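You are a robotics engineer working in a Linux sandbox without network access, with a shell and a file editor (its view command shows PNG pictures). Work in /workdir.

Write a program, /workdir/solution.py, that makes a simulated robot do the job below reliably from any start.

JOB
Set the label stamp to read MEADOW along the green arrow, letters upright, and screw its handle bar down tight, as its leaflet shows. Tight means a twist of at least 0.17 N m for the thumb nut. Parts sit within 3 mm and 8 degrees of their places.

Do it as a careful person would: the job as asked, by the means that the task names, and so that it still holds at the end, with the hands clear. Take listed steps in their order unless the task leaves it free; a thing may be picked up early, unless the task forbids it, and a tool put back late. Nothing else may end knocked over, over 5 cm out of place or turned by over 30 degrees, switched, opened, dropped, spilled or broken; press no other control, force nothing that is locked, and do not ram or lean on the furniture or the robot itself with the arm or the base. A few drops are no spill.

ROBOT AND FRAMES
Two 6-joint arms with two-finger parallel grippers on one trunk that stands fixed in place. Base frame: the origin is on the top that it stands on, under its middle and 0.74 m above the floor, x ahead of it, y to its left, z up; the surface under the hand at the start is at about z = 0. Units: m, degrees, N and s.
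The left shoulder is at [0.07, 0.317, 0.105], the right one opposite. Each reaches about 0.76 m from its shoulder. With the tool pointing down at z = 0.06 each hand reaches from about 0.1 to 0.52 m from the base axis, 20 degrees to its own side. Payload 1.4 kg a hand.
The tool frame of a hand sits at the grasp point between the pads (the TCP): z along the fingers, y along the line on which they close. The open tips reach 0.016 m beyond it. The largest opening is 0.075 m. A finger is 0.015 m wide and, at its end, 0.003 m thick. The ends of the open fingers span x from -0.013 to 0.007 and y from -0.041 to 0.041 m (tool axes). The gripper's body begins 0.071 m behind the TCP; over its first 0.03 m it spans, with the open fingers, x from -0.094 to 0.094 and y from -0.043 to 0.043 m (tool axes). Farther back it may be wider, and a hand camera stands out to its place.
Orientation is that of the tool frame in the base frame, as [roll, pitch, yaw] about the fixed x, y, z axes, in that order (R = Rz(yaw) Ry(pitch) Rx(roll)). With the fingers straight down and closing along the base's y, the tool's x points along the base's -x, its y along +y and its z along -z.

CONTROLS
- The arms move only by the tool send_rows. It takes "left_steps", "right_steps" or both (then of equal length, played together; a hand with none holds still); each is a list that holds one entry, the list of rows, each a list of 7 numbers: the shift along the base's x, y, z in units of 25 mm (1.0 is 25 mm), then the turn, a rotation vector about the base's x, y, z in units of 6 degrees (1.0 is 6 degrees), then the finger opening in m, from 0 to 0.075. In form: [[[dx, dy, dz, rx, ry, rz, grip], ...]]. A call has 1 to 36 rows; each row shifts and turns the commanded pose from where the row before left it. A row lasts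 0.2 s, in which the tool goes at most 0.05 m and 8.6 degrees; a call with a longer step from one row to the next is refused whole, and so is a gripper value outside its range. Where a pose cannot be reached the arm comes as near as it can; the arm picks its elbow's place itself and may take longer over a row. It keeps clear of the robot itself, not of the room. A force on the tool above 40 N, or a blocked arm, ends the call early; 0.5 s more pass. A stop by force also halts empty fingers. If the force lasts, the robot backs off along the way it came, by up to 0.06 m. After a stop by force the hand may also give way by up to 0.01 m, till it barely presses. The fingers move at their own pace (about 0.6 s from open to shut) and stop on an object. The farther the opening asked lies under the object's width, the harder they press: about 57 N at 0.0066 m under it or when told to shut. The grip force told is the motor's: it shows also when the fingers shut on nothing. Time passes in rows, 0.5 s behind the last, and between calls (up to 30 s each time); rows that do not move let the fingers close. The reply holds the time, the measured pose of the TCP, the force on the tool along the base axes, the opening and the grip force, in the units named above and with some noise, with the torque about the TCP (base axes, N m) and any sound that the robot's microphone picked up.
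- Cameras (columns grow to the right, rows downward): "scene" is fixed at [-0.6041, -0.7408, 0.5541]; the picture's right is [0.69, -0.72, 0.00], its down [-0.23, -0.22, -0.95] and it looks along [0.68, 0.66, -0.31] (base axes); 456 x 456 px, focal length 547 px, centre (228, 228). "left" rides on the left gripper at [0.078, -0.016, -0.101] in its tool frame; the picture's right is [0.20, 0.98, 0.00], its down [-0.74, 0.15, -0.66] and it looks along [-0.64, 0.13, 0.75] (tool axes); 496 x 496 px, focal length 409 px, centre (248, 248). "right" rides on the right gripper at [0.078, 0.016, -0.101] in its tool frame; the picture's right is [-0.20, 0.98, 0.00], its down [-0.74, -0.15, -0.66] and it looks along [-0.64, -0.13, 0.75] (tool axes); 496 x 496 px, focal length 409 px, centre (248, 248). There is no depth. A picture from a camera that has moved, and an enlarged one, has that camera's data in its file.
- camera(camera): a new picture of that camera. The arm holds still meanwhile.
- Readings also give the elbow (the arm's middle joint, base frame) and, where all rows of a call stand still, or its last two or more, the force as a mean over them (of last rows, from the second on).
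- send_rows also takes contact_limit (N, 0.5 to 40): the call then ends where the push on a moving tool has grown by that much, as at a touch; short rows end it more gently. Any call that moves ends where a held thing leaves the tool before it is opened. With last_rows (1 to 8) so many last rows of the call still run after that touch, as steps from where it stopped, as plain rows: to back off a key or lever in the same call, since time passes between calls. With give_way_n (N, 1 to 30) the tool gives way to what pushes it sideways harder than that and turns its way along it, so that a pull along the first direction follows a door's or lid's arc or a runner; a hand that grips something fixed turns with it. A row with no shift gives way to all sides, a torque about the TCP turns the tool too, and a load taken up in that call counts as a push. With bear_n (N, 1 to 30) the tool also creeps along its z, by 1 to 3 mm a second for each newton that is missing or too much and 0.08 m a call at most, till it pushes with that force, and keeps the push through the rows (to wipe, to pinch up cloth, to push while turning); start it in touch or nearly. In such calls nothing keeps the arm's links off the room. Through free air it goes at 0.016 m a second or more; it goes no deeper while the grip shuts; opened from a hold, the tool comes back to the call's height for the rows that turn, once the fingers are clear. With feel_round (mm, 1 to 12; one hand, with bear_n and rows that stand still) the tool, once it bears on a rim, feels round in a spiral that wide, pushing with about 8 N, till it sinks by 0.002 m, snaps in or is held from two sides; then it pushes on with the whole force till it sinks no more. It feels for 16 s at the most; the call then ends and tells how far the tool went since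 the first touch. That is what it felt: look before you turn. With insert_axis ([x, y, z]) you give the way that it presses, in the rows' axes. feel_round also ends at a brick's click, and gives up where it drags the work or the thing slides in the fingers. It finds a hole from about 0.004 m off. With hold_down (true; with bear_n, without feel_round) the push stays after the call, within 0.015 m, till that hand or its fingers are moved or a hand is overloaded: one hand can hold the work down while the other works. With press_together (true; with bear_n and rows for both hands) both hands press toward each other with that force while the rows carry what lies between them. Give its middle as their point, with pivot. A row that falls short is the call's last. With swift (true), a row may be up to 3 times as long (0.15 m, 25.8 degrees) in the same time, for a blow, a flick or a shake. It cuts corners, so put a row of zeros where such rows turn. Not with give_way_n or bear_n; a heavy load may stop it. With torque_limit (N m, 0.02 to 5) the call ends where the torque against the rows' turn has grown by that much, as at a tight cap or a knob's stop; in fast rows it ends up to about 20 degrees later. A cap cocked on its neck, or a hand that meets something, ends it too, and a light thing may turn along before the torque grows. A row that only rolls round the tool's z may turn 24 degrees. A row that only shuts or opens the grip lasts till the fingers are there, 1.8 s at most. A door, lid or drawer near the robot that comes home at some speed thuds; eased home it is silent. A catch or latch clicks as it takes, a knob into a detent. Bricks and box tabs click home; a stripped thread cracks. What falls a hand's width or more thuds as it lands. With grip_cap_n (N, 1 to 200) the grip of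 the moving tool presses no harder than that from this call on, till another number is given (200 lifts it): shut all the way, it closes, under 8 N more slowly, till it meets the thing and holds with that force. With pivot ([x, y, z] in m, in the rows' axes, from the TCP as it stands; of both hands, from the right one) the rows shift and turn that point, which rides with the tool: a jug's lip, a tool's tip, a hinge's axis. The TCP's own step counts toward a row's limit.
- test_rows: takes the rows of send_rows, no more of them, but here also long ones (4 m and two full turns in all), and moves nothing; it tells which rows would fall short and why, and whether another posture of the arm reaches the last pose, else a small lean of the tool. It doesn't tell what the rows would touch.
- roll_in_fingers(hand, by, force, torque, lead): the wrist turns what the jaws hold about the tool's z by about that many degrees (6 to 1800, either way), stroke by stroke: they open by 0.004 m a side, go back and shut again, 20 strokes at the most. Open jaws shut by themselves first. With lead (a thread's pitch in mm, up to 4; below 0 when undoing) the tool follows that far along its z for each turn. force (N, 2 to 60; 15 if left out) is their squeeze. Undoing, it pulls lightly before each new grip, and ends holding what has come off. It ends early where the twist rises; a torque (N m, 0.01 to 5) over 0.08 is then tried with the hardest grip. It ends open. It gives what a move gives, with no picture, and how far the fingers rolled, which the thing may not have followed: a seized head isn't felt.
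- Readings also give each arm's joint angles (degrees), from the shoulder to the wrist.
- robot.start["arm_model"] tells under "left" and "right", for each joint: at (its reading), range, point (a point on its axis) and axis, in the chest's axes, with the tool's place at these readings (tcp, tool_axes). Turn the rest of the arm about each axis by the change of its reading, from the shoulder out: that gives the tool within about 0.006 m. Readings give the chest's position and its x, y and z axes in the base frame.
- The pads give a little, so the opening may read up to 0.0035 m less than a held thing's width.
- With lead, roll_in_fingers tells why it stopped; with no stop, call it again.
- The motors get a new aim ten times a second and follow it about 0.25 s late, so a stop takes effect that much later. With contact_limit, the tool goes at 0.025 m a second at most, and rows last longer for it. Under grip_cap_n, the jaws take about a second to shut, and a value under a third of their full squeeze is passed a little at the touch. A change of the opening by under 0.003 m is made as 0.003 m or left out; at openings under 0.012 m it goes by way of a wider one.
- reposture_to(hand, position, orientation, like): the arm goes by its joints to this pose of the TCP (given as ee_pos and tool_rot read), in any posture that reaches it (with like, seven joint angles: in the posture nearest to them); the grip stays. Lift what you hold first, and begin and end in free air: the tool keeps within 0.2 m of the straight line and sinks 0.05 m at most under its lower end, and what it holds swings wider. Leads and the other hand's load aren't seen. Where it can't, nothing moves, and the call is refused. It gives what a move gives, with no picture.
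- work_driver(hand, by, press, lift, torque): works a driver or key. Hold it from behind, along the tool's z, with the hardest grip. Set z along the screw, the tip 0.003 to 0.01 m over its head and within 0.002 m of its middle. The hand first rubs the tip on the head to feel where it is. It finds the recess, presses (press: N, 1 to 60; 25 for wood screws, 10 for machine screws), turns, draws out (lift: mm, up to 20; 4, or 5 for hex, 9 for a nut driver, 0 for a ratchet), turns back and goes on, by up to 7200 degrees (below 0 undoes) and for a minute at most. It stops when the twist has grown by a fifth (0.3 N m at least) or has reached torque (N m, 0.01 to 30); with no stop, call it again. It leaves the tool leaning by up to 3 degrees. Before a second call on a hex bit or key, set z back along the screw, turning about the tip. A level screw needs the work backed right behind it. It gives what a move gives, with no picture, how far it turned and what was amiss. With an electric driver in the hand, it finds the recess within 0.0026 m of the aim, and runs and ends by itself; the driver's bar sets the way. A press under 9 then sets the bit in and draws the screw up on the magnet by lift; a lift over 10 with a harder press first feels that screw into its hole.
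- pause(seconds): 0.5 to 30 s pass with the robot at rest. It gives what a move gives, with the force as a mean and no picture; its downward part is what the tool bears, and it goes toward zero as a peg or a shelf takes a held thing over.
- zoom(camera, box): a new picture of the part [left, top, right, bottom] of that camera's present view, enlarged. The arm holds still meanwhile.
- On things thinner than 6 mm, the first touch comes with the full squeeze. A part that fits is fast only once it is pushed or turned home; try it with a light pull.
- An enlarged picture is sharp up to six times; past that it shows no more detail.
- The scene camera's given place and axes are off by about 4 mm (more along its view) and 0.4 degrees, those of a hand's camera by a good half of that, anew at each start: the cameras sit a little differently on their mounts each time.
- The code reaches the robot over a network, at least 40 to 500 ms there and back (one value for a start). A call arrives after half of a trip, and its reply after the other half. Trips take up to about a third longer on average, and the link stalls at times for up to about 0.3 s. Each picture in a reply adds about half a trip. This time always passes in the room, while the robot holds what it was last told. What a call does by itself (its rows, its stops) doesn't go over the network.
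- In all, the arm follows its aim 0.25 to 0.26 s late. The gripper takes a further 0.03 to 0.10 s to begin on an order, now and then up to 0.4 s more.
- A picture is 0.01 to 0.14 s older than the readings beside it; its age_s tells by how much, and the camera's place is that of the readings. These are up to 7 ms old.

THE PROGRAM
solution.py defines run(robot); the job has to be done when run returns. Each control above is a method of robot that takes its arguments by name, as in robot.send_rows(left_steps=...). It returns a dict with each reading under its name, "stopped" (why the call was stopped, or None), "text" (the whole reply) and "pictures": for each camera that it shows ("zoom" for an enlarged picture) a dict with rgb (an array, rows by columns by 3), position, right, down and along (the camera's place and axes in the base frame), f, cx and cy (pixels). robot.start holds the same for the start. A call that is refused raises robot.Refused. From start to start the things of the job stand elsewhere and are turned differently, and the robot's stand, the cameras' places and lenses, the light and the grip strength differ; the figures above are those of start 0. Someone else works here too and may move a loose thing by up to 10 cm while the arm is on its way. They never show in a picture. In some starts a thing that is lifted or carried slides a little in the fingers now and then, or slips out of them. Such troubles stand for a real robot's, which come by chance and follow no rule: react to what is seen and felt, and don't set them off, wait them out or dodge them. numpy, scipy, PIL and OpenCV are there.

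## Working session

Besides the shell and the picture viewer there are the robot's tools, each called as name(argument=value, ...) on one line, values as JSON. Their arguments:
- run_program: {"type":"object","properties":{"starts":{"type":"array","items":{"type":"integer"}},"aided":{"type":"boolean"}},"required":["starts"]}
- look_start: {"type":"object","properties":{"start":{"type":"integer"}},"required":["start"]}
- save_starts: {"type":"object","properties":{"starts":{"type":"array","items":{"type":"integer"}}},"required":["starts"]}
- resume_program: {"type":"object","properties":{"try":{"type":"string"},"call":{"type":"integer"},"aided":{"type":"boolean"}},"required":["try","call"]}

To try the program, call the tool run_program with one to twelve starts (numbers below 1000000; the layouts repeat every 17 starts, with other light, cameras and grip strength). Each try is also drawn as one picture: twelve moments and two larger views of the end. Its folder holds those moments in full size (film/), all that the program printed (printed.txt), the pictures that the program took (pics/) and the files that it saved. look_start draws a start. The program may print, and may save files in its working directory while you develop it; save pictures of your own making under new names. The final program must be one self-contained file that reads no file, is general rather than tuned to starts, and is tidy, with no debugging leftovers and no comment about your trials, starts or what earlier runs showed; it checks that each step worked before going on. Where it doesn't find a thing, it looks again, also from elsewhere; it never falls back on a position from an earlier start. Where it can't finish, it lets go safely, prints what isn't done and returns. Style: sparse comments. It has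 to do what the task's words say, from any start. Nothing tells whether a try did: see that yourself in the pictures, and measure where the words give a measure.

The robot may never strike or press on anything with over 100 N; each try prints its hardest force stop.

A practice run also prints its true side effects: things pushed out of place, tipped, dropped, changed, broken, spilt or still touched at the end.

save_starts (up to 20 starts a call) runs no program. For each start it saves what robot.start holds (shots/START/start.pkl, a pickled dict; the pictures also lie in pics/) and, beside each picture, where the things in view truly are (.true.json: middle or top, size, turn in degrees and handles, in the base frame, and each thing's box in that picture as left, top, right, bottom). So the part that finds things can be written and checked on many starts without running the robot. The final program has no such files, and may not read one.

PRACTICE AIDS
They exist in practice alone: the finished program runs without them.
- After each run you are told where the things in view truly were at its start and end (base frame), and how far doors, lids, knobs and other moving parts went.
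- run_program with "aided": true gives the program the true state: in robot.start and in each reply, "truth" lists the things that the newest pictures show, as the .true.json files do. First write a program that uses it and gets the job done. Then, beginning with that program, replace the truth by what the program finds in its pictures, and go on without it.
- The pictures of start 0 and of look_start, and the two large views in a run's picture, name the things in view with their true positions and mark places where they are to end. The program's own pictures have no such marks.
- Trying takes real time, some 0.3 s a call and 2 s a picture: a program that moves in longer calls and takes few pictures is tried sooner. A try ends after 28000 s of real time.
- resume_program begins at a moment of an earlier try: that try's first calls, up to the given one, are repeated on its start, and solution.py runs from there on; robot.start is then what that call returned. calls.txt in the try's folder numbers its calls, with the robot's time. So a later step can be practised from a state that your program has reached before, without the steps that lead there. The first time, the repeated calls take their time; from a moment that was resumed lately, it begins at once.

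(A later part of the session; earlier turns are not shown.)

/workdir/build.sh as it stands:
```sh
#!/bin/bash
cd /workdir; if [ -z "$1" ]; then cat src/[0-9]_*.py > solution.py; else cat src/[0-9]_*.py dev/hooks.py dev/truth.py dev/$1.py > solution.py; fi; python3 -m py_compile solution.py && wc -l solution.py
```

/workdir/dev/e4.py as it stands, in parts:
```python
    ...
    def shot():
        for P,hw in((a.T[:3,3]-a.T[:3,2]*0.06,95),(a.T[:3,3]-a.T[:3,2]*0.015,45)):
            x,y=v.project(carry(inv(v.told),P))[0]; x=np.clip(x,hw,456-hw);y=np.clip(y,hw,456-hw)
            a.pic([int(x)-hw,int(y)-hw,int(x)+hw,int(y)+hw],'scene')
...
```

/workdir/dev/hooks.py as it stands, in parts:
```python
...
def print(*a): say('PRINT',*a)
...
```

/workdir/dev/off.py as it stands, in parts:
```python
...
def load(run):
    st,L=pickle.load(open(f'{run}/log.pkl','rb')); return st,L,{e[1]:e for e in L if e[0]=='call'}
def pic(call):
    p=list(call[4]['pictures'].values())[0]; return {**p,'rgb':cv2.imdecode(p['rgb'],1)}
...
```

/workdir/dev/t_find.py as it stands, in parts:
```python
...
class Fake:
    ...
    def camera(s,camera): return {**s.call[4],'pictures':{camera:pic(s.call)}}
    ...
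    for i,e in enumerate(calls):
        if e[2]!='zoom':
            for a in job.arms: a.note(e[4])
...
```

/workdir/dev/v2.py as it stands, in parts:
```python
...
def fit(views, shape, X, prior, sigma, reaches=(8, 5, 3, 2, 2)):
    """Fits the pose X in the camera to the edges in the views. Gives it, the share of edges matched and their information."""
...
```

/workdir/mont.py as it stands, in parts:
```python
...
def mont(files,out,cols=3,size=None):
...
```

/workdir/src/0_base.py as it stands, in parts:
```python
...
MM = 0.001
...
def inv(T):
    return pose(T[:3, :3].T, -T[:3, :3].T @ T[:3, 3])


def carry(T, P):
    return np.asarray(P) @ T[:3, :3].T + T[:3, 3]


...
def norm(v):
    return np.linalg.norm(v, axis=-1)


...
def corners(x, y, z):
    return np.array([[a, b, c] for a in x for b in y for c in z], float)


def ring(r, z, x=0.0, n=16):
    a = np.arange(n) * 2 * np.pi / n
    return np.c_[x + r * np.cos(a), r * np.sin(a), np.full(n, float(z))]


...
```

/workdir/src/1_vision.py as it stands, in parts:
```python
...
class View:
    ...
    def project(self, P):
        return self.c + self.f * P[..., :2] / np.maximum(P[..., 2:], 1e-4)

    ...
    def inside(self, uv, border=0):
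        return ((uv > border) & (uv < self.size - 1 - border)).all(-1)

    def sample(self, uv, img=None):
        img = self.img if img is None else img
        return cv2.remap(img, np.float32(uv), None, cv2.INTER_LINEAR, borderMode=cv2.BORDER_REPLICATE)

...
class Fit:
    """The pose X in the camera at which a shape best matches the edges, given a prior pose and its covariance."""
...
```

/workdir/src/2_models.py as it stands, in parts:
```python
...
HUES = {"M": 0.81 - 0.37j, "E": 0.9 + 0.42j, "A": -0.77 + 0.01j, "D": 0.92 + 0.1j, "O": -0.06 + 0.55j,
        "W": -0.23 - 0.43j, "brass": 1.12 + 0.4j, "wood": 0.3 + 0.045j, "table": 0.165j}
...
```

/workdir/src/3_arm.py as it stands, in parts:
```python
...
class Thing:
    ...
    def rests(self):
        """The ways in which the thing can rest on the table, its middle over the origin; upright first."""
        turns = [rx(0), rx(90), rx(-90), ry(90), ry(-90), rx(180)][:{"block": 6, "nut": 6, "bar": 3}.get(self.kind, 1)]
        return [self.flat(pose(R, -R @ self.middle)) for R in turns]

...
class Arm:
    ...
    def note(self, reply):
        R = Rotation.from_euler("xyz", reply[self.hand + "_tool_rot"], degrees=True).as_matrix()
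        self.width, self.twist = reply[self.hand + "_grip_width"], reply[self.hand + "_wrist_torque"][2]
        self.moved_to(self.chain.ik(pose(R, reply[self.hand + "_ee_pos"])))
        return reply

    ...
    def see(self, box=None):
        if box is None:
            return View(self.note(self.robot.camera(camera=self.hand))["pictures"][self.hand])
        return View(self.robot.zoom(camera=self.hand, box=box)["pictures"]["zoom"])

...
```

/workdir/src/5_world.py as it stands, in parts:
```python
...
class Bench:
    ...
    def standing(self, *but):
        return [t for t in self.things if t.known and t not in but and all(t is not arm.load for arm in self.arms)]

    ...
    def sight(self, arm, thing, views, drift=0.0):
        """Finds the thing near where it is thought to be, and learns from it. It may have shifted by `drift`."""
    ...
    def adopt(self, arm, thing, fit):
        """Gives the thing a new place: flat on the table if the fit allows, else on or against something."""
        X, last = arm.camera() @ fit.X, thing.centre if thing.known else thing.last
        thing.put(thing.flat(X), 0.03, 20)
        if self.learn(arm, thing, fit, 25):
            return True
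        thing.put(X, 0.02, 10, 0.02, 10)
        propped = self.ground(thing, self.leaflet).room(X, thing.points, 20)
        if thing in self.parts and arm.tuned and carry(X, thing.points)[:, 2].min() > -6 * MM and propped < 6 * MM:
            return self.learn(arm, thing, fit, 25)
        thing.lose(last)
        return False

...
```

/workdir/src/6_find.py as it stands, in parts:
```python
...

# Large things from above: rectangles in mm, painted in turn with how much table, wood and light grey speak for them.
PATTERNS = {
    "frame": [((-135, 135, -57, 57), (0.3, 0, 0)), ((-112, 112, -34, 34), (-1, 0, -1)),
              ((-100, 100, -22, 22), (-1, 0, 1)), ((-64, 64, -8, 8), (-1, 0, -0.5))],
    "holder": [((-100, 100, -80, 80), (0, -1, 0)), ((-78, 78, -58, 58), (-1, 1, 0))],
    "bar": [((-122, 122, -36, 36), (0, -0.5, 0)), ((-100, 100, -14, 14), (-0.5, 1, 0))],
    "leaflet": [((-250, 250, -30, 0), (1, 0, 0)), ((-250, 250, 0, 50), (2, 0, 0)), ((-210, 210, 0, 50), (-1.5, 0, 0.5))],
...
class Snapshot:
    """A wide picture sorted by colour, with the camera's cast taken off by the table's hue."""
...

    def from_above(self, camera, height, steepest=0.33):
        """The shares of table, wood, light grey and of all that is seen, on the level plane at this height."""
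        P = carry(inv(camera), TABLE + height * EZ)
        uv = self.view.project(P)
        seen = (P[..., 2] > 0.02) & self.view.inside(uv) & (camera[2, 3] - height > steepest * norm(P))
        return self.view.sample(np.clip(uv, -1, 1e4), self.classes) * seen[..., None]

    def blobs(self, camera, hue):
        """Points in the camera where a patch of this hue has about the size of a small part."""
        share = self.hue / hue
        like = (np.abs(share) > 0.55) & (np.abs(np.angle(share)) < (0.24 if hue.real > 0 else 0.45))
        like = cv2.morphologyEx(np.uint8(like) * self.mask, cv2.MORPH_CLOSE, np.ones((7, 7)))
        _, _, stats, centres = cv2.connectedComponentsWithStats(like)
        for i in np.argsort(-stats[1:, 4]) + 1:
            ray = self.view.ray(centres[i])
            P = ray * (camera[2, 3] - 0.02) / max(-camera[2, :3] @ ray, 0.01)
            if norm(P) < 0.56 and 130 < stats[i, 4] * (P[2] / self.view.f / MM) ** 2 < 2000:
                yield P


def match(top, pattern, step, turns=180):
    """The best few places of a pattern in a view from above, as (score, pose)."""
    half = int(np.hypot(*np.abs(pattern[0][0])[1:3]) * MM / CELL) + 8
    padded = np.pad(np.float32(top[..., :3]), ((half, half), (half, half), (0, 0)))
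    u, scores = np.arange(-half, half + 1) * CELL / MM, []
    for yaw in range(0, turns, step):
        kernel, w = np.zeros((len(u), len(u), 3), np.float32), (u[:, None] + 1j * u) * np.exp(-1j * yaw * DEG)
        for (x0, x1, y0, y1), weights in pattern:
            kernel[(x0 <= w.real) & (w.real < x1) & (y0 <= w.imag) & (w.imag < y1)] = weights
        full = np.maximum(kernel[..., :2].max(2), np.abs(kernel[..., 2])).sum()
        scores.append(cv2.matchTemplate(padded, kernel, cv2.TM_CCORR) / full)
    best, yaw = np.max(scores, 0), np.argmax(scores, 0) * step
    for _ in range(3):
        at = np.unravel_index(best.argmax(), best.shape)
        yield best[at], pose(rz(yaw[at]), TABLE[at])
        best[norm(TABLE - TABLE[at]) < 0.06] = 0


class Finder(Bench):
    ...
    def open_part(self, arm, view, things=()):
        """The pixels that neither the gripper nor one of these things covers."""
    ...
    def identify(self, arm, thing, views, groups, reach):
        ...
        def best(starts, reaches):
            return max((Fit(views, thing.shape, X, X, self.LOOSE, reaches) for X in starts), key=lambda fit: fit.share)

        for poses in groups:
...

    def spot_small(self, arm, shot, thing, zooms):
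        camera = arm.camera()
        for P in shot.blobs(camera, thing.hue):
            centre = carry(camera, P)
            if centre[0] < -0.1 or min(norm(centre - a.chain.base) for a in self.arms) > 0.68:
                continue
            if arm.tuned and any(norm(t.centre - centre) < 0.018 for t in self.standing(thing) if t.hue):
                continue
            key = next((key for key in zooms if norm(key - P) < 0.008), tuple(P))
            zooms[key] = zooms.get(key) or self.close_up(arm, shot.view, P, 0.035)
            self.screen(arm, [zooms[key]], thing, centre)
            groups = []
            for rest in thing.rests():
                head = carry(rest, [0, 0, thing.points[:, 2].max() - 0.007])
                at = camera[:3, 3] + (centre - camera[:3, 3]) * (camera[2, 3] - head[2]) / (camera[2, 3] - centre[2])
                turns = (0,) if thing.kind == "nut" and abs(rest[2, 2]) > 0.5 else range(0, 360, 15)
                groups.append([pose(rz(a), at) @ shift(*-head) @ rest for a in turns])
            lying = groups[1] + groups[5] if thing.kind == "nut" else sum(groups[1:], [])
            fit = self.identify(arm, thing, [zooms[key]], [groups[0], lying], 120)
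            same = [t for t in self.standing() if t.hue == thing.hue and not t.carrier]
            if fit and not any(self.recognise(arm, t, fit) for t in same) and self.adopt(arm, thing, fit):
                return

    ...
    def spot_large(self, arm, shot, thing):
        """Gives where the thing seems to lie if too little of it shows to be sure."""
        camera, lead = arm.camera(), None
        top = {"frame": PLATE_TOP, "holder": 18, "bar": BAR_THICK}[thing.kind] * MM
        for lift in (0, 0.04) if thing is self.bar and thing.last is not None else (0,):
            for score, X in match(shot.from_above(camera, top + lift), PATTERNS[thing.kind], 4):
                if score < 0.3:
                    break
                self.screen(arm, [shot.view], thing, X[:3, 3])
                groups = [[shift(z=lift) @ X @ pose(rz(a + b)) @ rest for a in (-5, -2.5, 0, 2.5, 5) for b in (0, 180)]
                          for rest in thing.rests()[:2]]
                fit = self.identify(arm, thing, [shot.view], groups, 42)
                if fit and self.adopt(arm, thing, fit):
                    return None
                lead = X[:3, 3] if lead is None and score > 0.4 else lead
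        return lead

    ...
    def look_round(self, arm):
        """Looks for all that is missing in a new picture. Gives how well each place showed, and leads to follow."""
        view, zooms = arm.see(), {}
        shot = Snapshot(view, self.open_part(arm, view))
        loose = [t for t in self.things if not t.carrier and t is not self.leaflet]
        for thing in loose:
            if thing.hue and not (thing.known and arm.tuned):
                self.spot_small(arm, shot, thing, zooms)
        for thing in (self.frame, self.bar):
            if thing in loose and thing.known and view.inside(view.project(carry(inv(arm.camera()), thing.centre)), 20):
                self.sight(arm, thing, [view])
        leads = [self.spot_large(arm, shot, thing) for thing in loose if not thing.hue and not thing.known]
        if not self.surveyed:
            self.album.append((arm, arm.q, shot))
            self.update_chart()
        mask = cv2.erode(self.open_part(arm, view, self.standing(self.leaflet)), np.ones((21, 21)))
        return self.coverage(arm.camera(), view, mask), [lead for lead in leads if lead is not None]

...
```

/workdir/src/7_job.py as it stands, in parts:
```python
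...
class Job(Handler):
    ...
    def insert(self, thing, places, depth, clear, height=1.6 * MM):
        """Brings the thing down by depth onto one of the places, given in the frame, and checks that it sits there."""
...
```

```bash
cd /workdir; sed -i 's/return View(self.note(self.robot.camera(camera=self.hand))\["pictures"\]\[self.hand\])/return View(self.robot.camera(camera=self.hand)["pictures"][self.hand])/' src/3_arm.py; sed -i "s/if e\[2\]!='zoom':\$/if e[2] not in('zoom','camera'):/" dev/t_find.py; python3 dev/t_find.py 17; cut -c1-130 /tmp/o/trace17.txt | head -70
```

```text
17 56s frame 13mm -1 | holder 8mm 179 | leaflet 12mm -1 | M 11mm -1 | E 277mm 86 LYING | A 12mm -1 | D 12mm -2 | O 7mm -2 | W 9mm -2 | bar 9mm 178 | 1 16mm -93 | 2 9mm 94
[7 0s] noid letter E 0.41 n61
[7 0s] noid letter D 0.41 n61
[7 0s] see r thumb nut 1 ok 0.93 n101 [ 0.3  0.3 19.5  2.7 -2.1 -0. ]
[7 0s] ADOPT thumb nut 1 True [ 0.44 -0.03  0.01] [0. 0. 1.] 0
[7 0s] noid thumb nut 2 0.90 n21
[10 0s] noid letter E 0.37 n63
[10 0s] noid letter E 0.38 n88
[10 0s] noid letter D 0.34 n66
[10 0s] fakezoom
[10 0s] noid letter D 0.46 n30
[10 0s] noid letter D 0.38 n88
[10 0s] see r letter O ok 0.96 n122 [-0.5 -0.5  6.  -1.6  1.6 -0. ]
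[10 0s] ADOPT letter O True [0.22 0.16 0.02] [-0. -0.  1.] -151
[10 0s] see r thumb nut 1 ok 0.97 n72 [-13.7  -3.5  -0.6   0.7  -0.5  -0. ]
[10 0s] see r thumb nut 1 FAIL 0.96 n94 [-198.9  124.3    1.8    0.7   -0.    -0. ]
[10 0s] see r thumb nut 2 ok 0.96 n94 [-0.   0.1  1.8  0.7  0.  -0. ]
[10 0s] ADOPT thumb nut 2 True [0.22 0.09 0.01] [-0.  0.  1.] 1
[10 0s] see r handle bar ok 0.94 n118 [ 0.  -1.2 -0.6 -2.1 -0.  -0. ]
[10 0s] ADOPT handle bar True [ 0.14 -0.08  0.03] [ 0. -0.  1.] -120
[15 0s] fakezoom
[15 0s] noid letter M 0.70 n46
[15 0s] fakezoom
[15 0s] noid letter D 0.73 n15
[15 0s] see r handle bar ok 0.95 n166 [ 0.1 -2.2  1.2 -0.3  0.4 -0.1]
[18 0s] fakezoom
[18 0s] noid letter M 0.37 n82
[18 0s] fakezoom
[18 0s] noid letter M 0.53 n68
[18 0s] fakezoom
[18 0s] noid letter M 0.90 n20
[21 0s] noid letter M 0.88 n26
[21 0s] see l letter D ok 0.98 n117 [-0.1 -0.5  5.  -1.8  0.4 -0. ]
[21 0s] ADOPT letter D True [0.45 0.27 0.02] [-0. -0.  1.] 117
[21 0s] see l letter W ok 0.99 n157 [ 0.1  0.   0.1  0.2 -0.3 -0. ]
[21 0s] ADOPT letter W True [0.56 0.43 0.02] [0. 0. 1.] -127
[21 0s] see l letter holder ok 0.97 n78 [ 0.3 -0.6 -1.7 -3.5 -1.7  0. ]
[21 0s] ADOPT letter holder True [0.33 0.4  0.01] [ 0. -0.  1.] 88
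[26 0s] see l letter M ok 1.00 n129 [-0.1 -0.  -0.2 -0.   0.4  0. ]
[26 0s] ADOPT letter M True [0.27 0.22 0.02] [-0. -0.  1.] -12
[26 0s] fakezoom
[26 0s] noid letter E 0.44 n55
[26 0s] noid letter E 0.49 n20
[26 0s] fakezoom
[26 0s] see l letter E FAIL 0.81 n64 [-15.1  -0.4   0.7  -0.   16.9   8.9]
[26 0s] see l letter E ok 0.81 n64 [ 0. -0.  0. -0. -0. -0.]
[26 0s] ADOPT letter E True [0.56 0.02 0.02] [-0.94  0.16 -0.29] -155
[26 0s] see l stamp frame ok 0.88 n193 [ 0.  -0.   3.7 -0.3 -0.2  0. ]
[26 0s] ADOPT stamp frame True [0.34 0.16 0.04] [ 0. -0.  1.] -92
[31 0s] see l letter A ok 1.00 n136 [-0.3 -0.3 -0.7 -1.   1.1 -0. ]
[31 0s] ADOPT letter A True [0.19 0.34 0.02] [-0. -0.  1.] -113
[31 0s] sightfail l stamp frame 1.00 n29
[38 0s] see r handle bar ok 0.76 n166 [-0.2 -3.7 -1.6 -0.5  0.2 -0. ]
[53 0s] see l stamp frame ok 0.88 n360 [ 3.5  2.5  1.4  0.1 -0.4  0. ]
```

```bash
cd /workdir; cat mont.py | head -20; ls /tmp/o/*.jpg | head -40; python3 -c "
import sys; sys.path.insert(0,'/workdir')
from mont import mont
import glob
mont(sorted(glob.glob('/tmp/o/d0026_*.jpg'))[:6],'/tmp/m.png',3,400)"
```

```text
import sys,cv2,numpy as np
def mont(files,out,cols=3,size=None):
    ims=[cv2.imread(f) if isinstance(f,str) else f for f in files]
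    size=size or max(i.shape[0] for i in ims)
    o=[]
    for f,i in zip(files,ims):
        s=size/max(i.shape[:2]); i=cv2.resize(i,None,fx=s,fy=s,interpolation=cv2.INTER_AREA if s<1 else cv2.INTER_CUBIC)
        c=np.zeros((size,size,3),np.uint8); c[:i.shape[0],:i.shape[1]]=i[:size,:size]
        if isinstance(f,str): cv2.putText(c,f.split('/')[-1][:-4],(3,14),0,0.5,(0,255,255),1)
        o.append(c)
    while len(o)%cols: o.append(o[0]*0)
    cv2.imwrite(out,np.vstack([np.hstack(o[i:i+cols]) for i in range(0,len(o),cols)]))
if __name__=='__main__':
    mont(sys.argv[4:],sys.argv[1],int(sys.argv[2]),int(sys.argv[3]))
/tmp/o/d0007_thumbnut1.jpg
/tmp/o/d0007_thumbnut2_NOID.jpg
/tmp/o/d0010_handlebar.jpg
/tmp/o/d0010_letterO.jpg
/tmp/o/d0010_thumbnut1.jpg
/tmp/o/d0010_thumbnut1_FAIL.jpg
/tmp/o/d0010_thumbnut2.jpg
/tmp/o/d0015_handlebar.jpg
/tmp/o/d0015_letterD_NOID.jpg
/tmp/o/d0015_letterM_NOID.jpg
/tmp/o/d0018_letterM_NOID.jpg
/tmp/o/d0021_letterD.jpg
/tmp/o/d0021_letterM_NOID.jpg
/tmp/o/d0021_letterW.jpg
/tmp/o/d0021_letterholder.jpg
/tmp/o/d0026_letterE.jpg
/tmp/o/d0026_letterE_FAIL.jpg
/tmp/o/d0026_letterM.jpg
/tmp/o/d0026_stampframe.jpg
/tmp/o/d0031_letterA.jpg
/tmp/o/d0031_stampframe_NOSIGHT.jpg
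/tmp/o/d0038_handlebar.jpg
/tmp/o/d0053_stampframe.jpg
```

View /tmp/m.png

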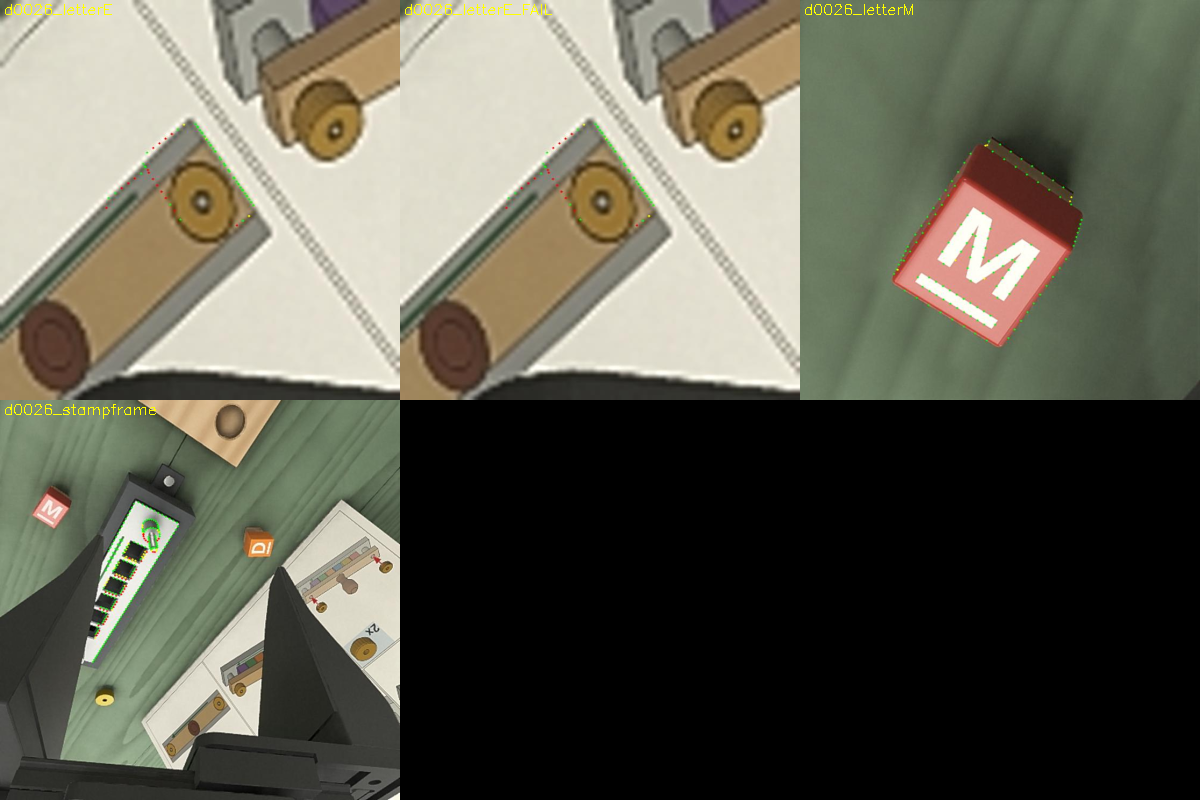

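```bash
cd /workdir; cat > /tmp/sub.py <<'E'
def sub(f,a,b,n=1):
    p=f if '/' in f else '/workdir/src/'+f
    s=open(p).read(); assert s.count(a)>=1,(f,a); open(p,'w').write(s.replace(a,b) if n==0 else s.replace(a,b,n))
E
cat > /tmp/p.py <<'E'
exec(open('/tmp/sub.py').read())
sub('6_find.py','''        """Points in the camera where a patch of this hue has about the size of a small part."""''','''        """Patches of this hue with the size of a small part: the point in the camera, and whether table lies round it."""''')
sub('6_find.py','''                yield P
''','''                near = self.view.sample(self.view.project(P + ring(0.03, 0, n=24))[None], self.classes)[0].sum(0)
                yield P, near[0] > 0.25 * near[3]
''')
sub('6_find.py','''        for P in shot.blobs(camera, thing.hue):
            centre = carry(camera, P)
            if centre[0] < -0.1 or min(norm(centre - a.chain.base) for a in self.arms) > 0.68:
                continue
''','''        for P, on_table in shot.blobs(camera, thing.hue):
            centre = carry(camera, P)
            on_top = any(norm(t.centre - centre) < t.radius for t in (self.frame, self.holder, self.bar) if t.known)
            if not (on_table or on_top) or centre[0] < -0.1 or min(norm(centre - a.chain.base) for a in self.arms) > 0.68:
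                continue
''')
sub('6_find.py','''            return max((Fit(views, thing.shape, X, X, self.LOOSE, reaches) for X in starts), key=lambda fit: fit.share)
''','''            fits = [Fit(views, thing.shape, X, X, self.LOOSE, reaches) for X in starts]
            return max(fits, key=lambda fit: fit.share if fit.share < 0.78 else 1 + (fit.share - 0.7) * fit.count)
''')
sub('6_find.py','''        for thing in loose:
            if thing.hue and not (thing.known and arm.tuned):
                self.spot_small(arm, shot, thing, zooms)
        for thing in (self.frame, self.bar):
            if thing in loose and thing.known and view.inside(view.project(carry(inv(arm.camera()), thing.centre)), 20):
                self.sight(arm, thing, [view])
''','''        for thing in loose:
            if thing.known and (arm.tuned or thing.radius > 0.05):
                if view.inside(view.project(carry(inv(arm.camera()), thing.centre)), 20):
                    self.sight(arm, thing, [view])
        for thing in loose:
            if thing.hue and not (thing.known and arm.tuned):
                self.spot_small(arm, shot, thing, zooms)
''')
E
python3 /tmp/p.py; (python3 dev/t_find.py 17 20 21 24 & sleep 1; python3 dev/t_find.py 25 29 33; wait) 2>&1 | tail -20
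```

```text
25 55s frame 6mm 1 | holder 7mm 1 | leaflet 9mm 1 | M 3mm 1 | E 8mm 1 | A 8mm 1 | D 6mm 2 | O 3mm 1 | W 8mm 1 | bar 402mm -176 LYING | 1 11mm -149 | 2 11mm -127
29 45s frame 8mm 1 | holder 5mm 1 | leaflet 10mm 2 | M 4mm 1 | E 5mm 1 | A 7mm 1 | D 6mm 1 | O 5mm -158 LYING | W 8mm 0 | bar 11mm -179 | 1 10mm 122 | 2 11mm 32
33 61s frame 4mm 1 | holder 5mm -179 | leaflet 6mm 1 | M 4mm 1 | E 6mm -0 | A 3mm 1 | D 5mm 0 | O 5mm -0 | W 3mm 1 | bar 2mm -179 | 1 4mm -141 | 2 2mm 33
17 72s frame 12mm -1 | holder 10mm 179 | leaflet 12mm -1 | M 11mm -1 | E 8mm -0 | A 10mm -0 | D 11mm -1 | O 11mm -1 | W 10mm -1 | bar 14mm -0 | 1 13mm -104 | 2 13mm 94
20 44s frame 1mm 1 | holder 3mm -180 | leaflet 2mm -0 | M 1mm 1 | E 1mm 0 | A 2mm -0 | D 4mm 0 | O 3mm 0 | W 3mm 0 | bar 428mm 9 LYING | 1 1mm -19 | 2 2mm 173
21 46s stamp frame MISSING | holder 2mm 179 | leaflet 8mm -1 | M 3mm -1 | E 4mm -1 | A 3mm -1 | D 3mm -1 | O 4mm -1 | W 2mm -1 | bar 6mm 179 | 1 4mm 103 | 2 2mm -72
24 50s stamp frame MISSING | holder 10mm -179 | leaflet 7mm -1 | M 12mm 2 | E 9mm 1 | A 6mm 1 | D 12mm 1 | O 9mm 1 | W 6mm 1 | bar 396mm 112 LYING | 1 4mm 106 | 2 6mm 33
```

```bash
cd /workdir; grep -h "bar" /tmp/o/trace25.txt /tmp/o/trace20.txt /tmp/o/trace24.txt | grep -v sightfail | cut -c1-120 | head -24; grep -h "frame" /tmp/o/trace21.txt /tmp/o/trace24.txt | cut -c1-120; cat > /tmp/t.py <<'E'
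exec(open('/workdir/dev/off.py').read())
ims=[]
for S in (21,24):
    st,L,C=load(f'runs/014_start{S}')
    class R: start=st
    job=Job(R); A={a.hand:a for a in job.arms}
    for e in L:
        if e[0]=='mount': A[e[1]].mount=e[2]
    n=0
    for e in [e for e in L if e[0]=='call'][2:]:
        if e[2] not in('zoom','camera'):
            for a in job.arms: a.note(e[4])
        if e[2]=='camera' and any(t['name']=='stamp frame' for t in e[4]['truth']):
            arm=A[e[3]['camera']]; v=View(pic(e)); sh=Snapshot(v,job.open_part(arm,v)); top=sh.from_above(arm.camera(),.028)
            m=list(match(top,PATTERNS['frame'],4)); print(S,e[1],[(round(float(s),2),X[:2,3].round(2)) for s,X in m[:1]])
            if n<3: ims+=[v.rgb[...,::-1].copy(),np.uint8(np.clip(sh.classes[...,[2,0,1]]*[127,255,255]+[128,0,0],0,255))]; n+=1
mont(ims,'/tmp/m.png',6,250)
E
python3 /tmp/t.py
```

```text
[7 0s] see r handle bar ok 0.80 n149 [-0.1 -4.9  0.2 -6.9  0.  -3. ]
[7 0s] ADOPT handle bar True [ 0.54 -0.01  0.01] [-0.  1.  0.] -88
[7 0s] see r handle bar FAIL 0.88 n94 [  4.9  -9.4  16.4 -17.1  -9.    0. ]
[7 0s] see r handle bar ok 0.88 n94 [-0.  0.  0. -0.  0.  0.]
[7 0s] ADOPT handle bar True [ 0.57 -0.08  0.05] [ 0.15 -0.29  0.94] 97
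[7 0s] see r handle bar FAIL 0.80 n122 [ 0.9 21.9  6.1 36.1 -0.  -5.2]
[7 0s] ADOPT handle bar False
[7 0s] noid handle bar 0.72 n214
[13 0s] noid handle bar 0.56 n60
[13 0s] see r handle bar FAIL 0.90 n61 [  1.5 -32.9   4.8  31.9   0.   -9.7]
[13 0s] ADOPT handle bar False
[13 0s] noid handle bar 0.59 n39
[19 0s] noid handle bar 0.71 n72
[19 0s] see r handle bar FAIL 0.81 n74 [ 0.3 20.   0.2 -5.6  0.  10.1]
[19 0s] see r handle bar ok 0.81 n74 [ 0.  0.  0.  0. -0.  0.]
[19 0s] ADOPT handle bar True [0.3  0.18 0.04] [0.17 0.98 0.1 ] 92
[32 0s] see l handle bar FAIL 0.84 n76 [ 2.6  5.3  6.9  4.9 -2.8 11. ]
21 7 [(0.19, array([ 0.35, -0.09]))]
21 10 [(0.3, array([ 0.35, -0.08]))]
21 18 [(0.12, array([ 0.36, -0.08]))]
21 28 [(0.11, array([0.83, 0.19]))]
21 36 [(0.09, array([ 0.24, -0.61]))]
21 38 [(0.25, array([ 0.36, -0.09]))]
21 42 [(0.23, array([ 0.35, -0.08]))]
21 45 [(0.14, array([ 0.72, -0.23]))]
21 47 [(0.12, array([ 0.56, -0.59]))]
21 51 [(0.09, array([ 0.06, -0.53]))]
24 7 [(0.22, array([ 0.36, -0.1 ]))]
24 13 [(0.28, array([ 0.36, -0.09]))]
24 19 [(0.09, array([0.26, 0.27]))]
24 23 [(0.18, array([ 0.74, -0.23]))]
24 32 [(0.13, array([0.52, 0.03]))]
24 38 [(0.09, array([ 0.08, -0.4 ]))]
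24 40 [(0.12, array([ 0.05, -0.32]))]
24 42 [(0.14, array([ 0.07, -0.3 ]))]
24 51 [(0.17, array([0.06, 0.28]))]
```

View /tmp/m.png

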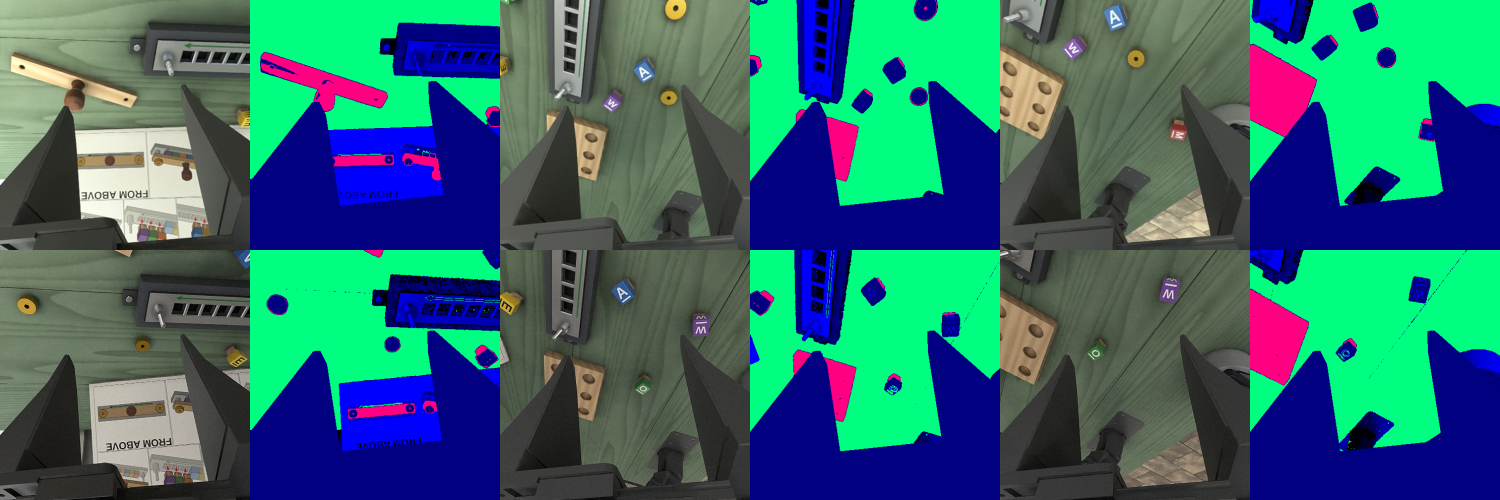

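```bash
cd /workdir; cat > /tmp/p.py <<'E'
exec(open('/tmp/sub.py').read())
s=open('src/6_find.py').read()
a=s.index('# Large things from above'); b=s.index('    def from_above')
s=s[:a]+'''# Large things from above: rectangles in mm, painted in turn with how much table, wood and other colours speak for them.
PATTERNS = {
    "frame": [((-140, 140, -62, 62), (0.7, 0, -0.7)), ((-114, 114, -36, 36), (-1, 0, 1))],
    "holder": [((-100, 100, -80, 80), (0, -1, 0)), ((-78, 78, -58, 58), (-1, 1, 0))],
    "bar": [((-122, 122, -36, 36), (0.1, -0.5, 0)), ((-100, 100, -14, 14), (-0.5, 1, 0))],
    "leaflet": [((-250, 250, -30, 0), (1, 0, 0)), ((-250, 250, 0, 50), (2, 0, 0)), ((-210, 210, 0, 50), (-1.5, 0, 0.5))],
}


class Snapshot:
    """A wide picture sorted by colour, with the camera's cast taken off by the table's hue."""

    def __init__(self, view, mask):
        r, g, b = np.moveaxis(np.log(view.img + 6), 2, 0)
        self.view, self.mask, self.hue = view, mask, 0.87 * (r - b) + 1j * (g - (r + b) / 2)
        table = (np.abs(self.hue.imag - 0.23) < 0.13) & (np.abs(self.hue.real) < 0.4) & (mask > 0)
        if table.mean() > 0.05:
            self.hue += HUES["table"] - np.median(self.hue.real[table]) - 1j * np.median(self.hue.imag[table])
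        table = np.abs(self.hue - HUES["table"]) < 0.08
        wood = (np.abs(np.angle(self.hue / HUES["wood"])) < 0.5) & (np.abs(np.abs(self.hue) - 0.38) < 0.22)
        self.classes = np.float32(np.dstack([table, wood, ~table & ~wood, mask]) * mask[..., None])

    def shows_table(self, P):
        """Whether a fair part of these points in the camera show the table; at the leaflet's drawings they do not."""
        uv = self.view.project(P)
        near = self.view.sample(uv[None], self.classes)[0][self.view.inside(uv)].sum(0)
        return near[0] > 0.25 * near[3]

'''+s[b:]
open('src/6_find.py','w').write(s)
sub('6_find.py','table, wood, light grey and of all','table, wood, other colours and all')
sub('6_find.py','''        """Patches of this hue with the size of a small part: the point in the camera, and whether table lies round it."""''','''        """Points in the camera where a patch of this hue has about the size of a small part."""''')
sub('6_find.py','''                near = self.view.sample(self.view.project(P + ring(0.03, 0, n=24))[None], self.classes)[0].sum(0)
                yield P, near[0] > 0.25 * near[3]
''','''                yield P
''')
sub('6_find.py','''        for P, on_table in shot.blobs(camera, thing.hue):
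            centre = carry(camera, P)
            on_top = any(norm(t.centre - centre) < t.radius for t in (self.frame, self.holder, self.bar) if t.known)
            if not (on_table or on_top) or centre[0] < -0.1 or min(norm(centre - a.chain.base) for a in self.arms) > 0.68:
                continue
''','''        for P in shot.blobs(camera, thing.hue):
            centre = carry(camera, P)
            if not self.likely(arm, shot, thing, centre + ring(0.03, 0, n=24)):
                continue
''')
sub('6_find.py','''    def spot_small(''','''    def likely(self, arm, shot, thing, surround):
        """Whether the thing may lie amid these points: in reach, and on the table unless it fell onto something."""
        centre = surround.mean(0)
        fell = thing.last is not None and any(norm(t.centre - centre) < t.radius for t in self.standing(self.leaflet))
        near = centre[0] > -0.1 and min(norm(centre - a.chain.base) for a in self.arms) < 0.68
        return near and (fell or shot.shows_table(carry(inv(arm.camera()), surround)))

    def spot_small(''')
sub('6_find.py','''                if score < 0.3:
                    break
''','''                (x0, x1, y0, y1), _ = PATTERNS[thing.kind][0]
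                surround = carry(X, corners(np.linspace(x0, x1, 12), (y0, y1), (top / MM,)) * MM)
                if score < 0.3 or not self.likely(arm, shot, thing, surround):
                    continue
''')
sub('6_find.py','''for rest in thing.rests()[:2]]''','''for rest in thing.rests()[:1 if thing.last is None else 2]]''')
sub('5_world.py','''        if thing in self.parts and arm.tuned and carry(X, thing.points)[:, 2].min() > -6 * MM and propped < 6 * MM:
''','''        if thing in self.parts and last is not None and carry(X, thing.points)[:, 2].min() > -6 * MM and propped < 6 * MM:
''')
sub('6_find.py','''        full = np.maximum(kernel[..., :2].max(2), np.abs(kernel[..., 2])).sum()
        scores.append(cv2.matchTemplate(padded, kernel, cv2.TM_CCORR) / full)
''','''        scores.append(cv2.matchTemplate(padded, kernel, cv2.TM_CCORR) / kernel.max(2).sum())
''')
E
python3 /tmp/p.py; (python3 dev/t_find.py 17 20 21 24 & sleep 1; python3 dev/t_find.py 25 29 33; wait) 2>&1 | tail -20;  grep -h "frame" /tmp/o/trace21.txt /tmp/o/trace24.txt | cut -c1-120 | head
```

```text
25 57s frame 5mm 1 | holder 7mm -179 | leaflet 9mm 1 | M 3mm 1 | E 8mm 1 | A 7mm 1 | D 6mm 2 | O 3mm 1 | W 8mm 1 | bar 2mm -179 | 1 10mm -151 | 2 10mm -130
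29 45s frame 7mm 1 | holder 5mm -179 | leaflet 10mm 2 | M 3mm 1 | E 5mm 1 | A 7mm 1 | D 6mm 1 | O 5mm -159 LYING | W 7mm 0 | bar 11mm -179 | 1 9mm 122 | 2 11mm 40
33 62s frame 4mm 1 | holder 5mm -179 | leaflet 6mm 1 | M 4mm 1 | E 6mm -0 | A 3mm 1 | D 4mm 0 | O 5mm -0 | W 3mm 1 | bar 2mm -179 | 1 4mm -141 | 2 2mm 33
17 65s frame 12mm -1 | holder 10mm 179 | leaflet 12mm -1 | M 11mm -1 | E 8mm -0 | A 10mm -0 | D 12mm -1 | O 11mm -1 | W 10mm -1 | bar 14mm -0 | 1 13mm -103 | 2 12mm 93
20 55s frame 2mm 1 | holder 3mm -180 | leaflet 2mm -0 | M 1mm 1 | E 2mm 1 | A 3mm -0 | D 5mm 1 | O 4mm 0 | W 4mm 0 | bar 1mm 1 | 1 3mm -9 | 2 3mm 171
21 43s frame 3mm -1 | holder 2mm -1 | leaflet 8mm -1 | M 3mm -1 | E 4mm -1 | A 2mm -1 | D 3mm -1 | O 4mm -1 | W 1mm -1 | bar 5mm -1 | 1 3mm 113 | 2 2mm -70
24 54s frame 8mm 1 | holder 13mm -179 | leaflet 12mm 2 | M 16mm 2 | E 11mm 1 | A 7mm 1 | D 16mm 1 | O 11mm 2 | W 8mm 2 | bar 6mm 1 | 1 5mm 108 | 2 8mm 46
[7 0s] see r stamp frame ok 0.95 n223 [-0.  -0.   1.8 -0.1  0.1 -0. ]
[7 0s] ADOPT stamp frame True [ 0.35 -0.09  0.04] [-0.  0.  1.] -89
[10 0s] see r stamp frame ok 0.93 n221 [-4.7  1.4  2.3  0.   0.7 -0.2]
[28 0s] sightfail l stamp frame 0.50 n132
[38 0s] see r stamp frame ok 0.91 n253 [-0.6 -1.  -0.4 -0.   0.1 -0.1]
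[42 0s] see r stamp frame ok 0.73 n188 [-2.8 -2.6 -0.1 -0.2  0.4  0.2]
[45 0s] see r stamp frame ok 0.85 n88 [ 3.   0.5 -0.7 -0.  -0.4 -0.1]
[7 0s] see r stamp frame ok 0.95 n248 [ 0.  -0.1  1.1 -0.4 -0.1  0. ]
[7 0s] ADOPT stamp frame True [ 0.36 -0.09  0.04] [-0. -0.  1.] -91
[13 0s] see r stamp frame ok 0.94 n196 [-1.7 -4.2  2.8  0.4  0.9 -0. ]
```

```bash
cd /workdir; ./build.sh x6
```

```text
1829 solution.py
```

run_program(starts=[5,17,31,29], aided=true)

```text
start 5: the program ran to its end; ended at 523 s after 308 calls; force stops 0; side effects: none; picture: runs/015_start5/film.png
truly, at the start (base frame, m): letter block middle [0.389, 0.112, 0.017], turned -179.0 degrees; letter block middle [0.125, 0.169, 0.017], turned 179.0 degrees; letter block middle [0.177, 0.073, 0.017], turned 81.0 degrees; letter block middle [0.404, 0.003, 0.017], turned 74.0 degrees; letter block middle [0.376, 0.389, 0.017], turned 3.0 degrees; letter block middle [0.394, 0.046, 0.017], turned 97.0 degrees; handle bar middle [0.302, -0.242, 0.032], turned 100.0 degrees; thumb nut middle [0.229, -0.208, 0.007], turned -63.0 degrees; thumb nut middle [0.224, 0.135, 0.007], turned -151.0 degrees; letter holder middle [0.287, 0.305, 0.009], turned -90.0 degrees; stamp frame middle [0.302, 0.06, 0.044], turned -90.0 degrees; stamp leaflet middle [0.56, 0.014, 0.133], turned -89.0 degrees
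truly, at the end (base frame, m): letter block middle [0.303, 0.115, 0.028], turned -90.0 degrees; letter block middle [0.302, 0.079, 0.038], turned -85.0 degrees; letter block middle [0.177, 0.073, 0.017], turned 81.0 degrees; letter block middle [0.404, 0.003, 0.017], turned 74.0 degrees; letter block middle [0.376, 0.389, 0.017], turned 3.0 degrees; letter block middle [0.394, 0.046, 0.017], turned 97.0 degrees; handle bar middle [0.302, -0.242, 0.032], turned 100.0 degrees; thumb nut middle [0.229, -0.208, 0.007], turned -63.0 degrees; thumb nut middle [0.224, 0.135, 0.007], turned -151.0 degrees; toy lantern middle [0.192, -0.511, 0.049], turned -90.0 degrees; toadstool stem middle [0.192, -0.553, 0.033], turned -90.0 degrees; letter holder middle [0.287, 0.305, 0.009], turned -90.0 degrees; toadstool stem middle [0.192, -0.595, 0.033], turned -90.0 degrees; toadstool cap middle [0.282, -0.54, 0.01], turned -90.0 degrees; peg holder middle [0.192, -0.595, 0.01], turned -90.0 degrees; chimney pot middle [0.192, -0.637, 0.027], turned -90.0 degrees
calls 308 pics 94 real 493s
[302 505s] PRINT Setback: nowhere to put the letter E
[303 507s] PRINT Setback: nowhere to put the letter E
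[304 509s] PRINT Setback: nowhere to put the letter E
[308 523s] PRINT Not done: setting the letter E; setting the letter A; setting the letter D; setting the letter O; setting the letter W; checking the word; laying the handle bar on; putting the thumb nut 1 on; tightening the thumb nut 1; putting the thumb nut 2 on; tightening the thumb nut 2

start 17: the program ran to its end; ended at 685 s after 392 calls; force stops 0; side effects: none; picture: runs/015_start17/film.png
truly, at the start (base frame, m): letter block middle [0.273, 0.22, 0.017], turned -10.0 degrees; letter block middle [0.336, 0.51, 0.017], turned 122.0 degrees; letter block middle [0.203, 0.335, 0.017], turned -111.0 degrees; letter block middle [0.458, 0.279, 0.017], turned 119.0 degrees; letter block middle [0.208, 0.159, 0.017], turned -146.0 degrees; letter block middle [0.562, 0.443, 0.017], turned -125.0 degrees; handle bar middle [0.146, -0.076, 0.032], turned 62.0 degrees; thumb nut middle [0.218, 0.096, 0.007], turned -93.0 degrees; thumb nut middle [0.423, -0.019, 0.007], turned 94.0 degrees; letter holder middle [0.337, 0.405, 0.009], turned -90.0 degrees
truly, at the end (base frame, m): handle bar middle [0.351, 0.161, 0.077], turned 90.0 degrees; thumb nut middle [0.351, 0.246, 0.07], turned -41.0 degrees; thumb nut middle [0.423, -0.019, 0.007], turned 94.0 degrees; toy lantern middle [0.242, -0.411, 0.049], turned -90.0 degrees; toadstool stem middle [0.242, -0.453, 0.033], turned -90.0 degrees; toadstool stem middle [0.242, -0.495, 0.033], turned -90.0 degrees; peg holder middle [0.242, -0.495, 0.01], turned -90.0 degrees; chimney pot middle [0.242, -0.537, 0.027], turned -90.0 degrees; letter holder middle [0.337, 0.405, 0.009], turned -90.0 degrees; toadstool cap middle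 [0.332, -0.44, 0.01], turned -90.0 degrees; toadstool stem middle [0.242, -0.579, 0.033], turned -90.0 degrees; toadstool cap middle [0.377, -0.5, 0.01], turned -90.0 degrees; toadstool cap middle [0.337, -0.565, 0.01], turned -90.0 degrees; stamp frame middle [0.351, 0.161, 0.044], turned -90.0 degrees; log slice middle [0.332, -0.76, 0.023], turned -90.0 degrees
calls 392 pics 177 real 506s
[382 668s] PRINT Setback: cannot make out the frame
[386 672s] PRINT Setback: cannot make out the frame
[390 677s] PRINT Setback: cannot make out the frame
[392 685s] PRINT Not done: tightening the thumb nut 1; putting the thumb nut 2 on; tightening the thumb nut 2

start 31: the program ran to its end; ended at 1342 s after 719 calls; force stops 0; side effects: none; picture: runs/015_start31/film.png
truly, at the start (base frame, m): letter block middle [0.226, 0.202, 0.017], turned 89.0 degrees; letter block middle [0.354, -0.2, 0.017], turned -38.0 degrees; letter block middle [0.591, -0.209, 0.017], turned -158.0 degrees; letter block middle [0.114, -0.07, 0.017], turned 140.0 degrees; letter block middle [0.249, -0.119, 0.017], turned 145.0 degrees; letter block middle [0.172, -0.134, 0.017], turned 43.0 degrees; handle bar middle [0.439, -0.447, 0.032], turned -75.0 degrees; thumb nut middle [0.505, -0.318, 0.007], turned 120.0 degrees; thumb nut middle [0.558, -0.259, 0.007], turned 177.0 degrees; stamp frame middle [0.419, -0.133, 0.044], turned -45.0 degrees; letter holder middle [0.235, 0.03, 0.009], turned -45.0 degrees; stamp leaflet middle [0.648, 0.007, 0.133], turned -48.0 degrees
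truly, at the end (base frame, m): letter block middle [0.38, -0.093, 0.028], turned -45.0 degrees; letter block middle [0.395, -0.109, 0.028], turned -45.0 degrees; letter block middle [0.41, -0.125, 0.028], turned -46.0 degrees; letter block middle [0.442, -0.156, 0.028], turned -46.0 degrees; letter block middle [0.456, -0.172, 0.028], turned -45.0 degrees; handle bar middle [0.417, -0.133, 0.077], turned -45.0 degrees; thumb nut middle [0.359, -0.072, 0.064], turned 136.0 degrees; thumb nut middle [0.478, -0.193, 0.064], turned 9.0 degrees; stamp frame middle [0.418, -0.133, 0.044], turned -45.0 degrees; letter holder middle [0.235, 0.03, 0.009], turned -45.0 degrees
calls 719 pics 242 real 1163s
[625 1216s] PRINT Setback: cannot make out the frame
[632 1223s] PRINT Setback: cannot make out the frame
[675 1277s] PRINT Setback: the thumb nut 2 jams before it is down
[719 1342s] PRINT Done: the stamp reads MEADOW and both thumb nuts are tight.

start 29: the program ran to its end; ended at 779 s after 412 calls; force stops 0; side effects: none; picture: runs/015_start29/film.png
truly, at the start (base frame, m): letter block middle [0.176, 0.205, 0.017], turned 129.0 degrees; letter block middle [0.443, 0.042, 0.017], turned 22.0 degrees; letter block middle [0.228, 0.022, 0.01], turned 21.0 degrees; letter block middle [0.448, -0.097, 0.017], turned 131.0 degrees; handle bar middle [0.463, -0.318, 0.032], turned -103.0 degrees; thumb nut middle [0.33, -0.339, 0.007], turned -121.0 degrees; thumb nut middle [0.275, -0.431, 0.007], turned -32.0 degrees; stamp frame middle [0.352, -0.14, 0.044], turned -90.0 degrees; letter holder middle [0.333, 0.099, 0.009], turned -93.0 degrees; stamp leaflet middle [0.617, -0.17, 0.133], turned -92.0 degrees; plant feed carton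 middle [0.392, 0.665, 0.01], turned -82.0 degrees; coir tablet middle [0.317, 0.67, 0.01], turned -90.0 degrees
truly, at the end (base frame, m): letter block middle [0.351, -0.084, 0.028], turned -90.0 degrees; letter block middle [0.191, -0.146, 0.017], turned -6.0 degrees; letter block middle [0.228, -0.129, 0.017], turned 16.0 degrees; letter block middle [0.443, 0.042, 0.017], turned 22.0 degrees; letter block middle [0.228, 0.022, 0.01], turned 21.0 degrees; letter block middle [0.448, -0.097, 0.017], turned 131.0 degrees; handle bar middle [0.463, -0.318, 0.032], turned -103.0 degrees; thumb nut middle [0.33, -0.339, 0.007], turned -121.0 degrees; thumb nut middle [0.275, -0.431, 0.007], turned -32.0 degrees; letter holder middle [0.333, 0.099, 0.009], turned -93.0 degrees
calls 412 pics 159 real 548s
[387 737s] PRINT Setback: the letter E is not where it was
[398 756s] PRINT Setback: the letter E is not where it was
[409 775s] PRINT Setback: the letter E is not where it was
[412 779s] PRINT Not done: setting the letter E; setting the letter A; setting the letter D; setting the letter O; setting the letter W; checking the word; laying the handle bar on; putting the thumb nut 1 on; tightening the thumb nut 1; putting the thumb nut 2 on; tightening the thumb nut 2
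```

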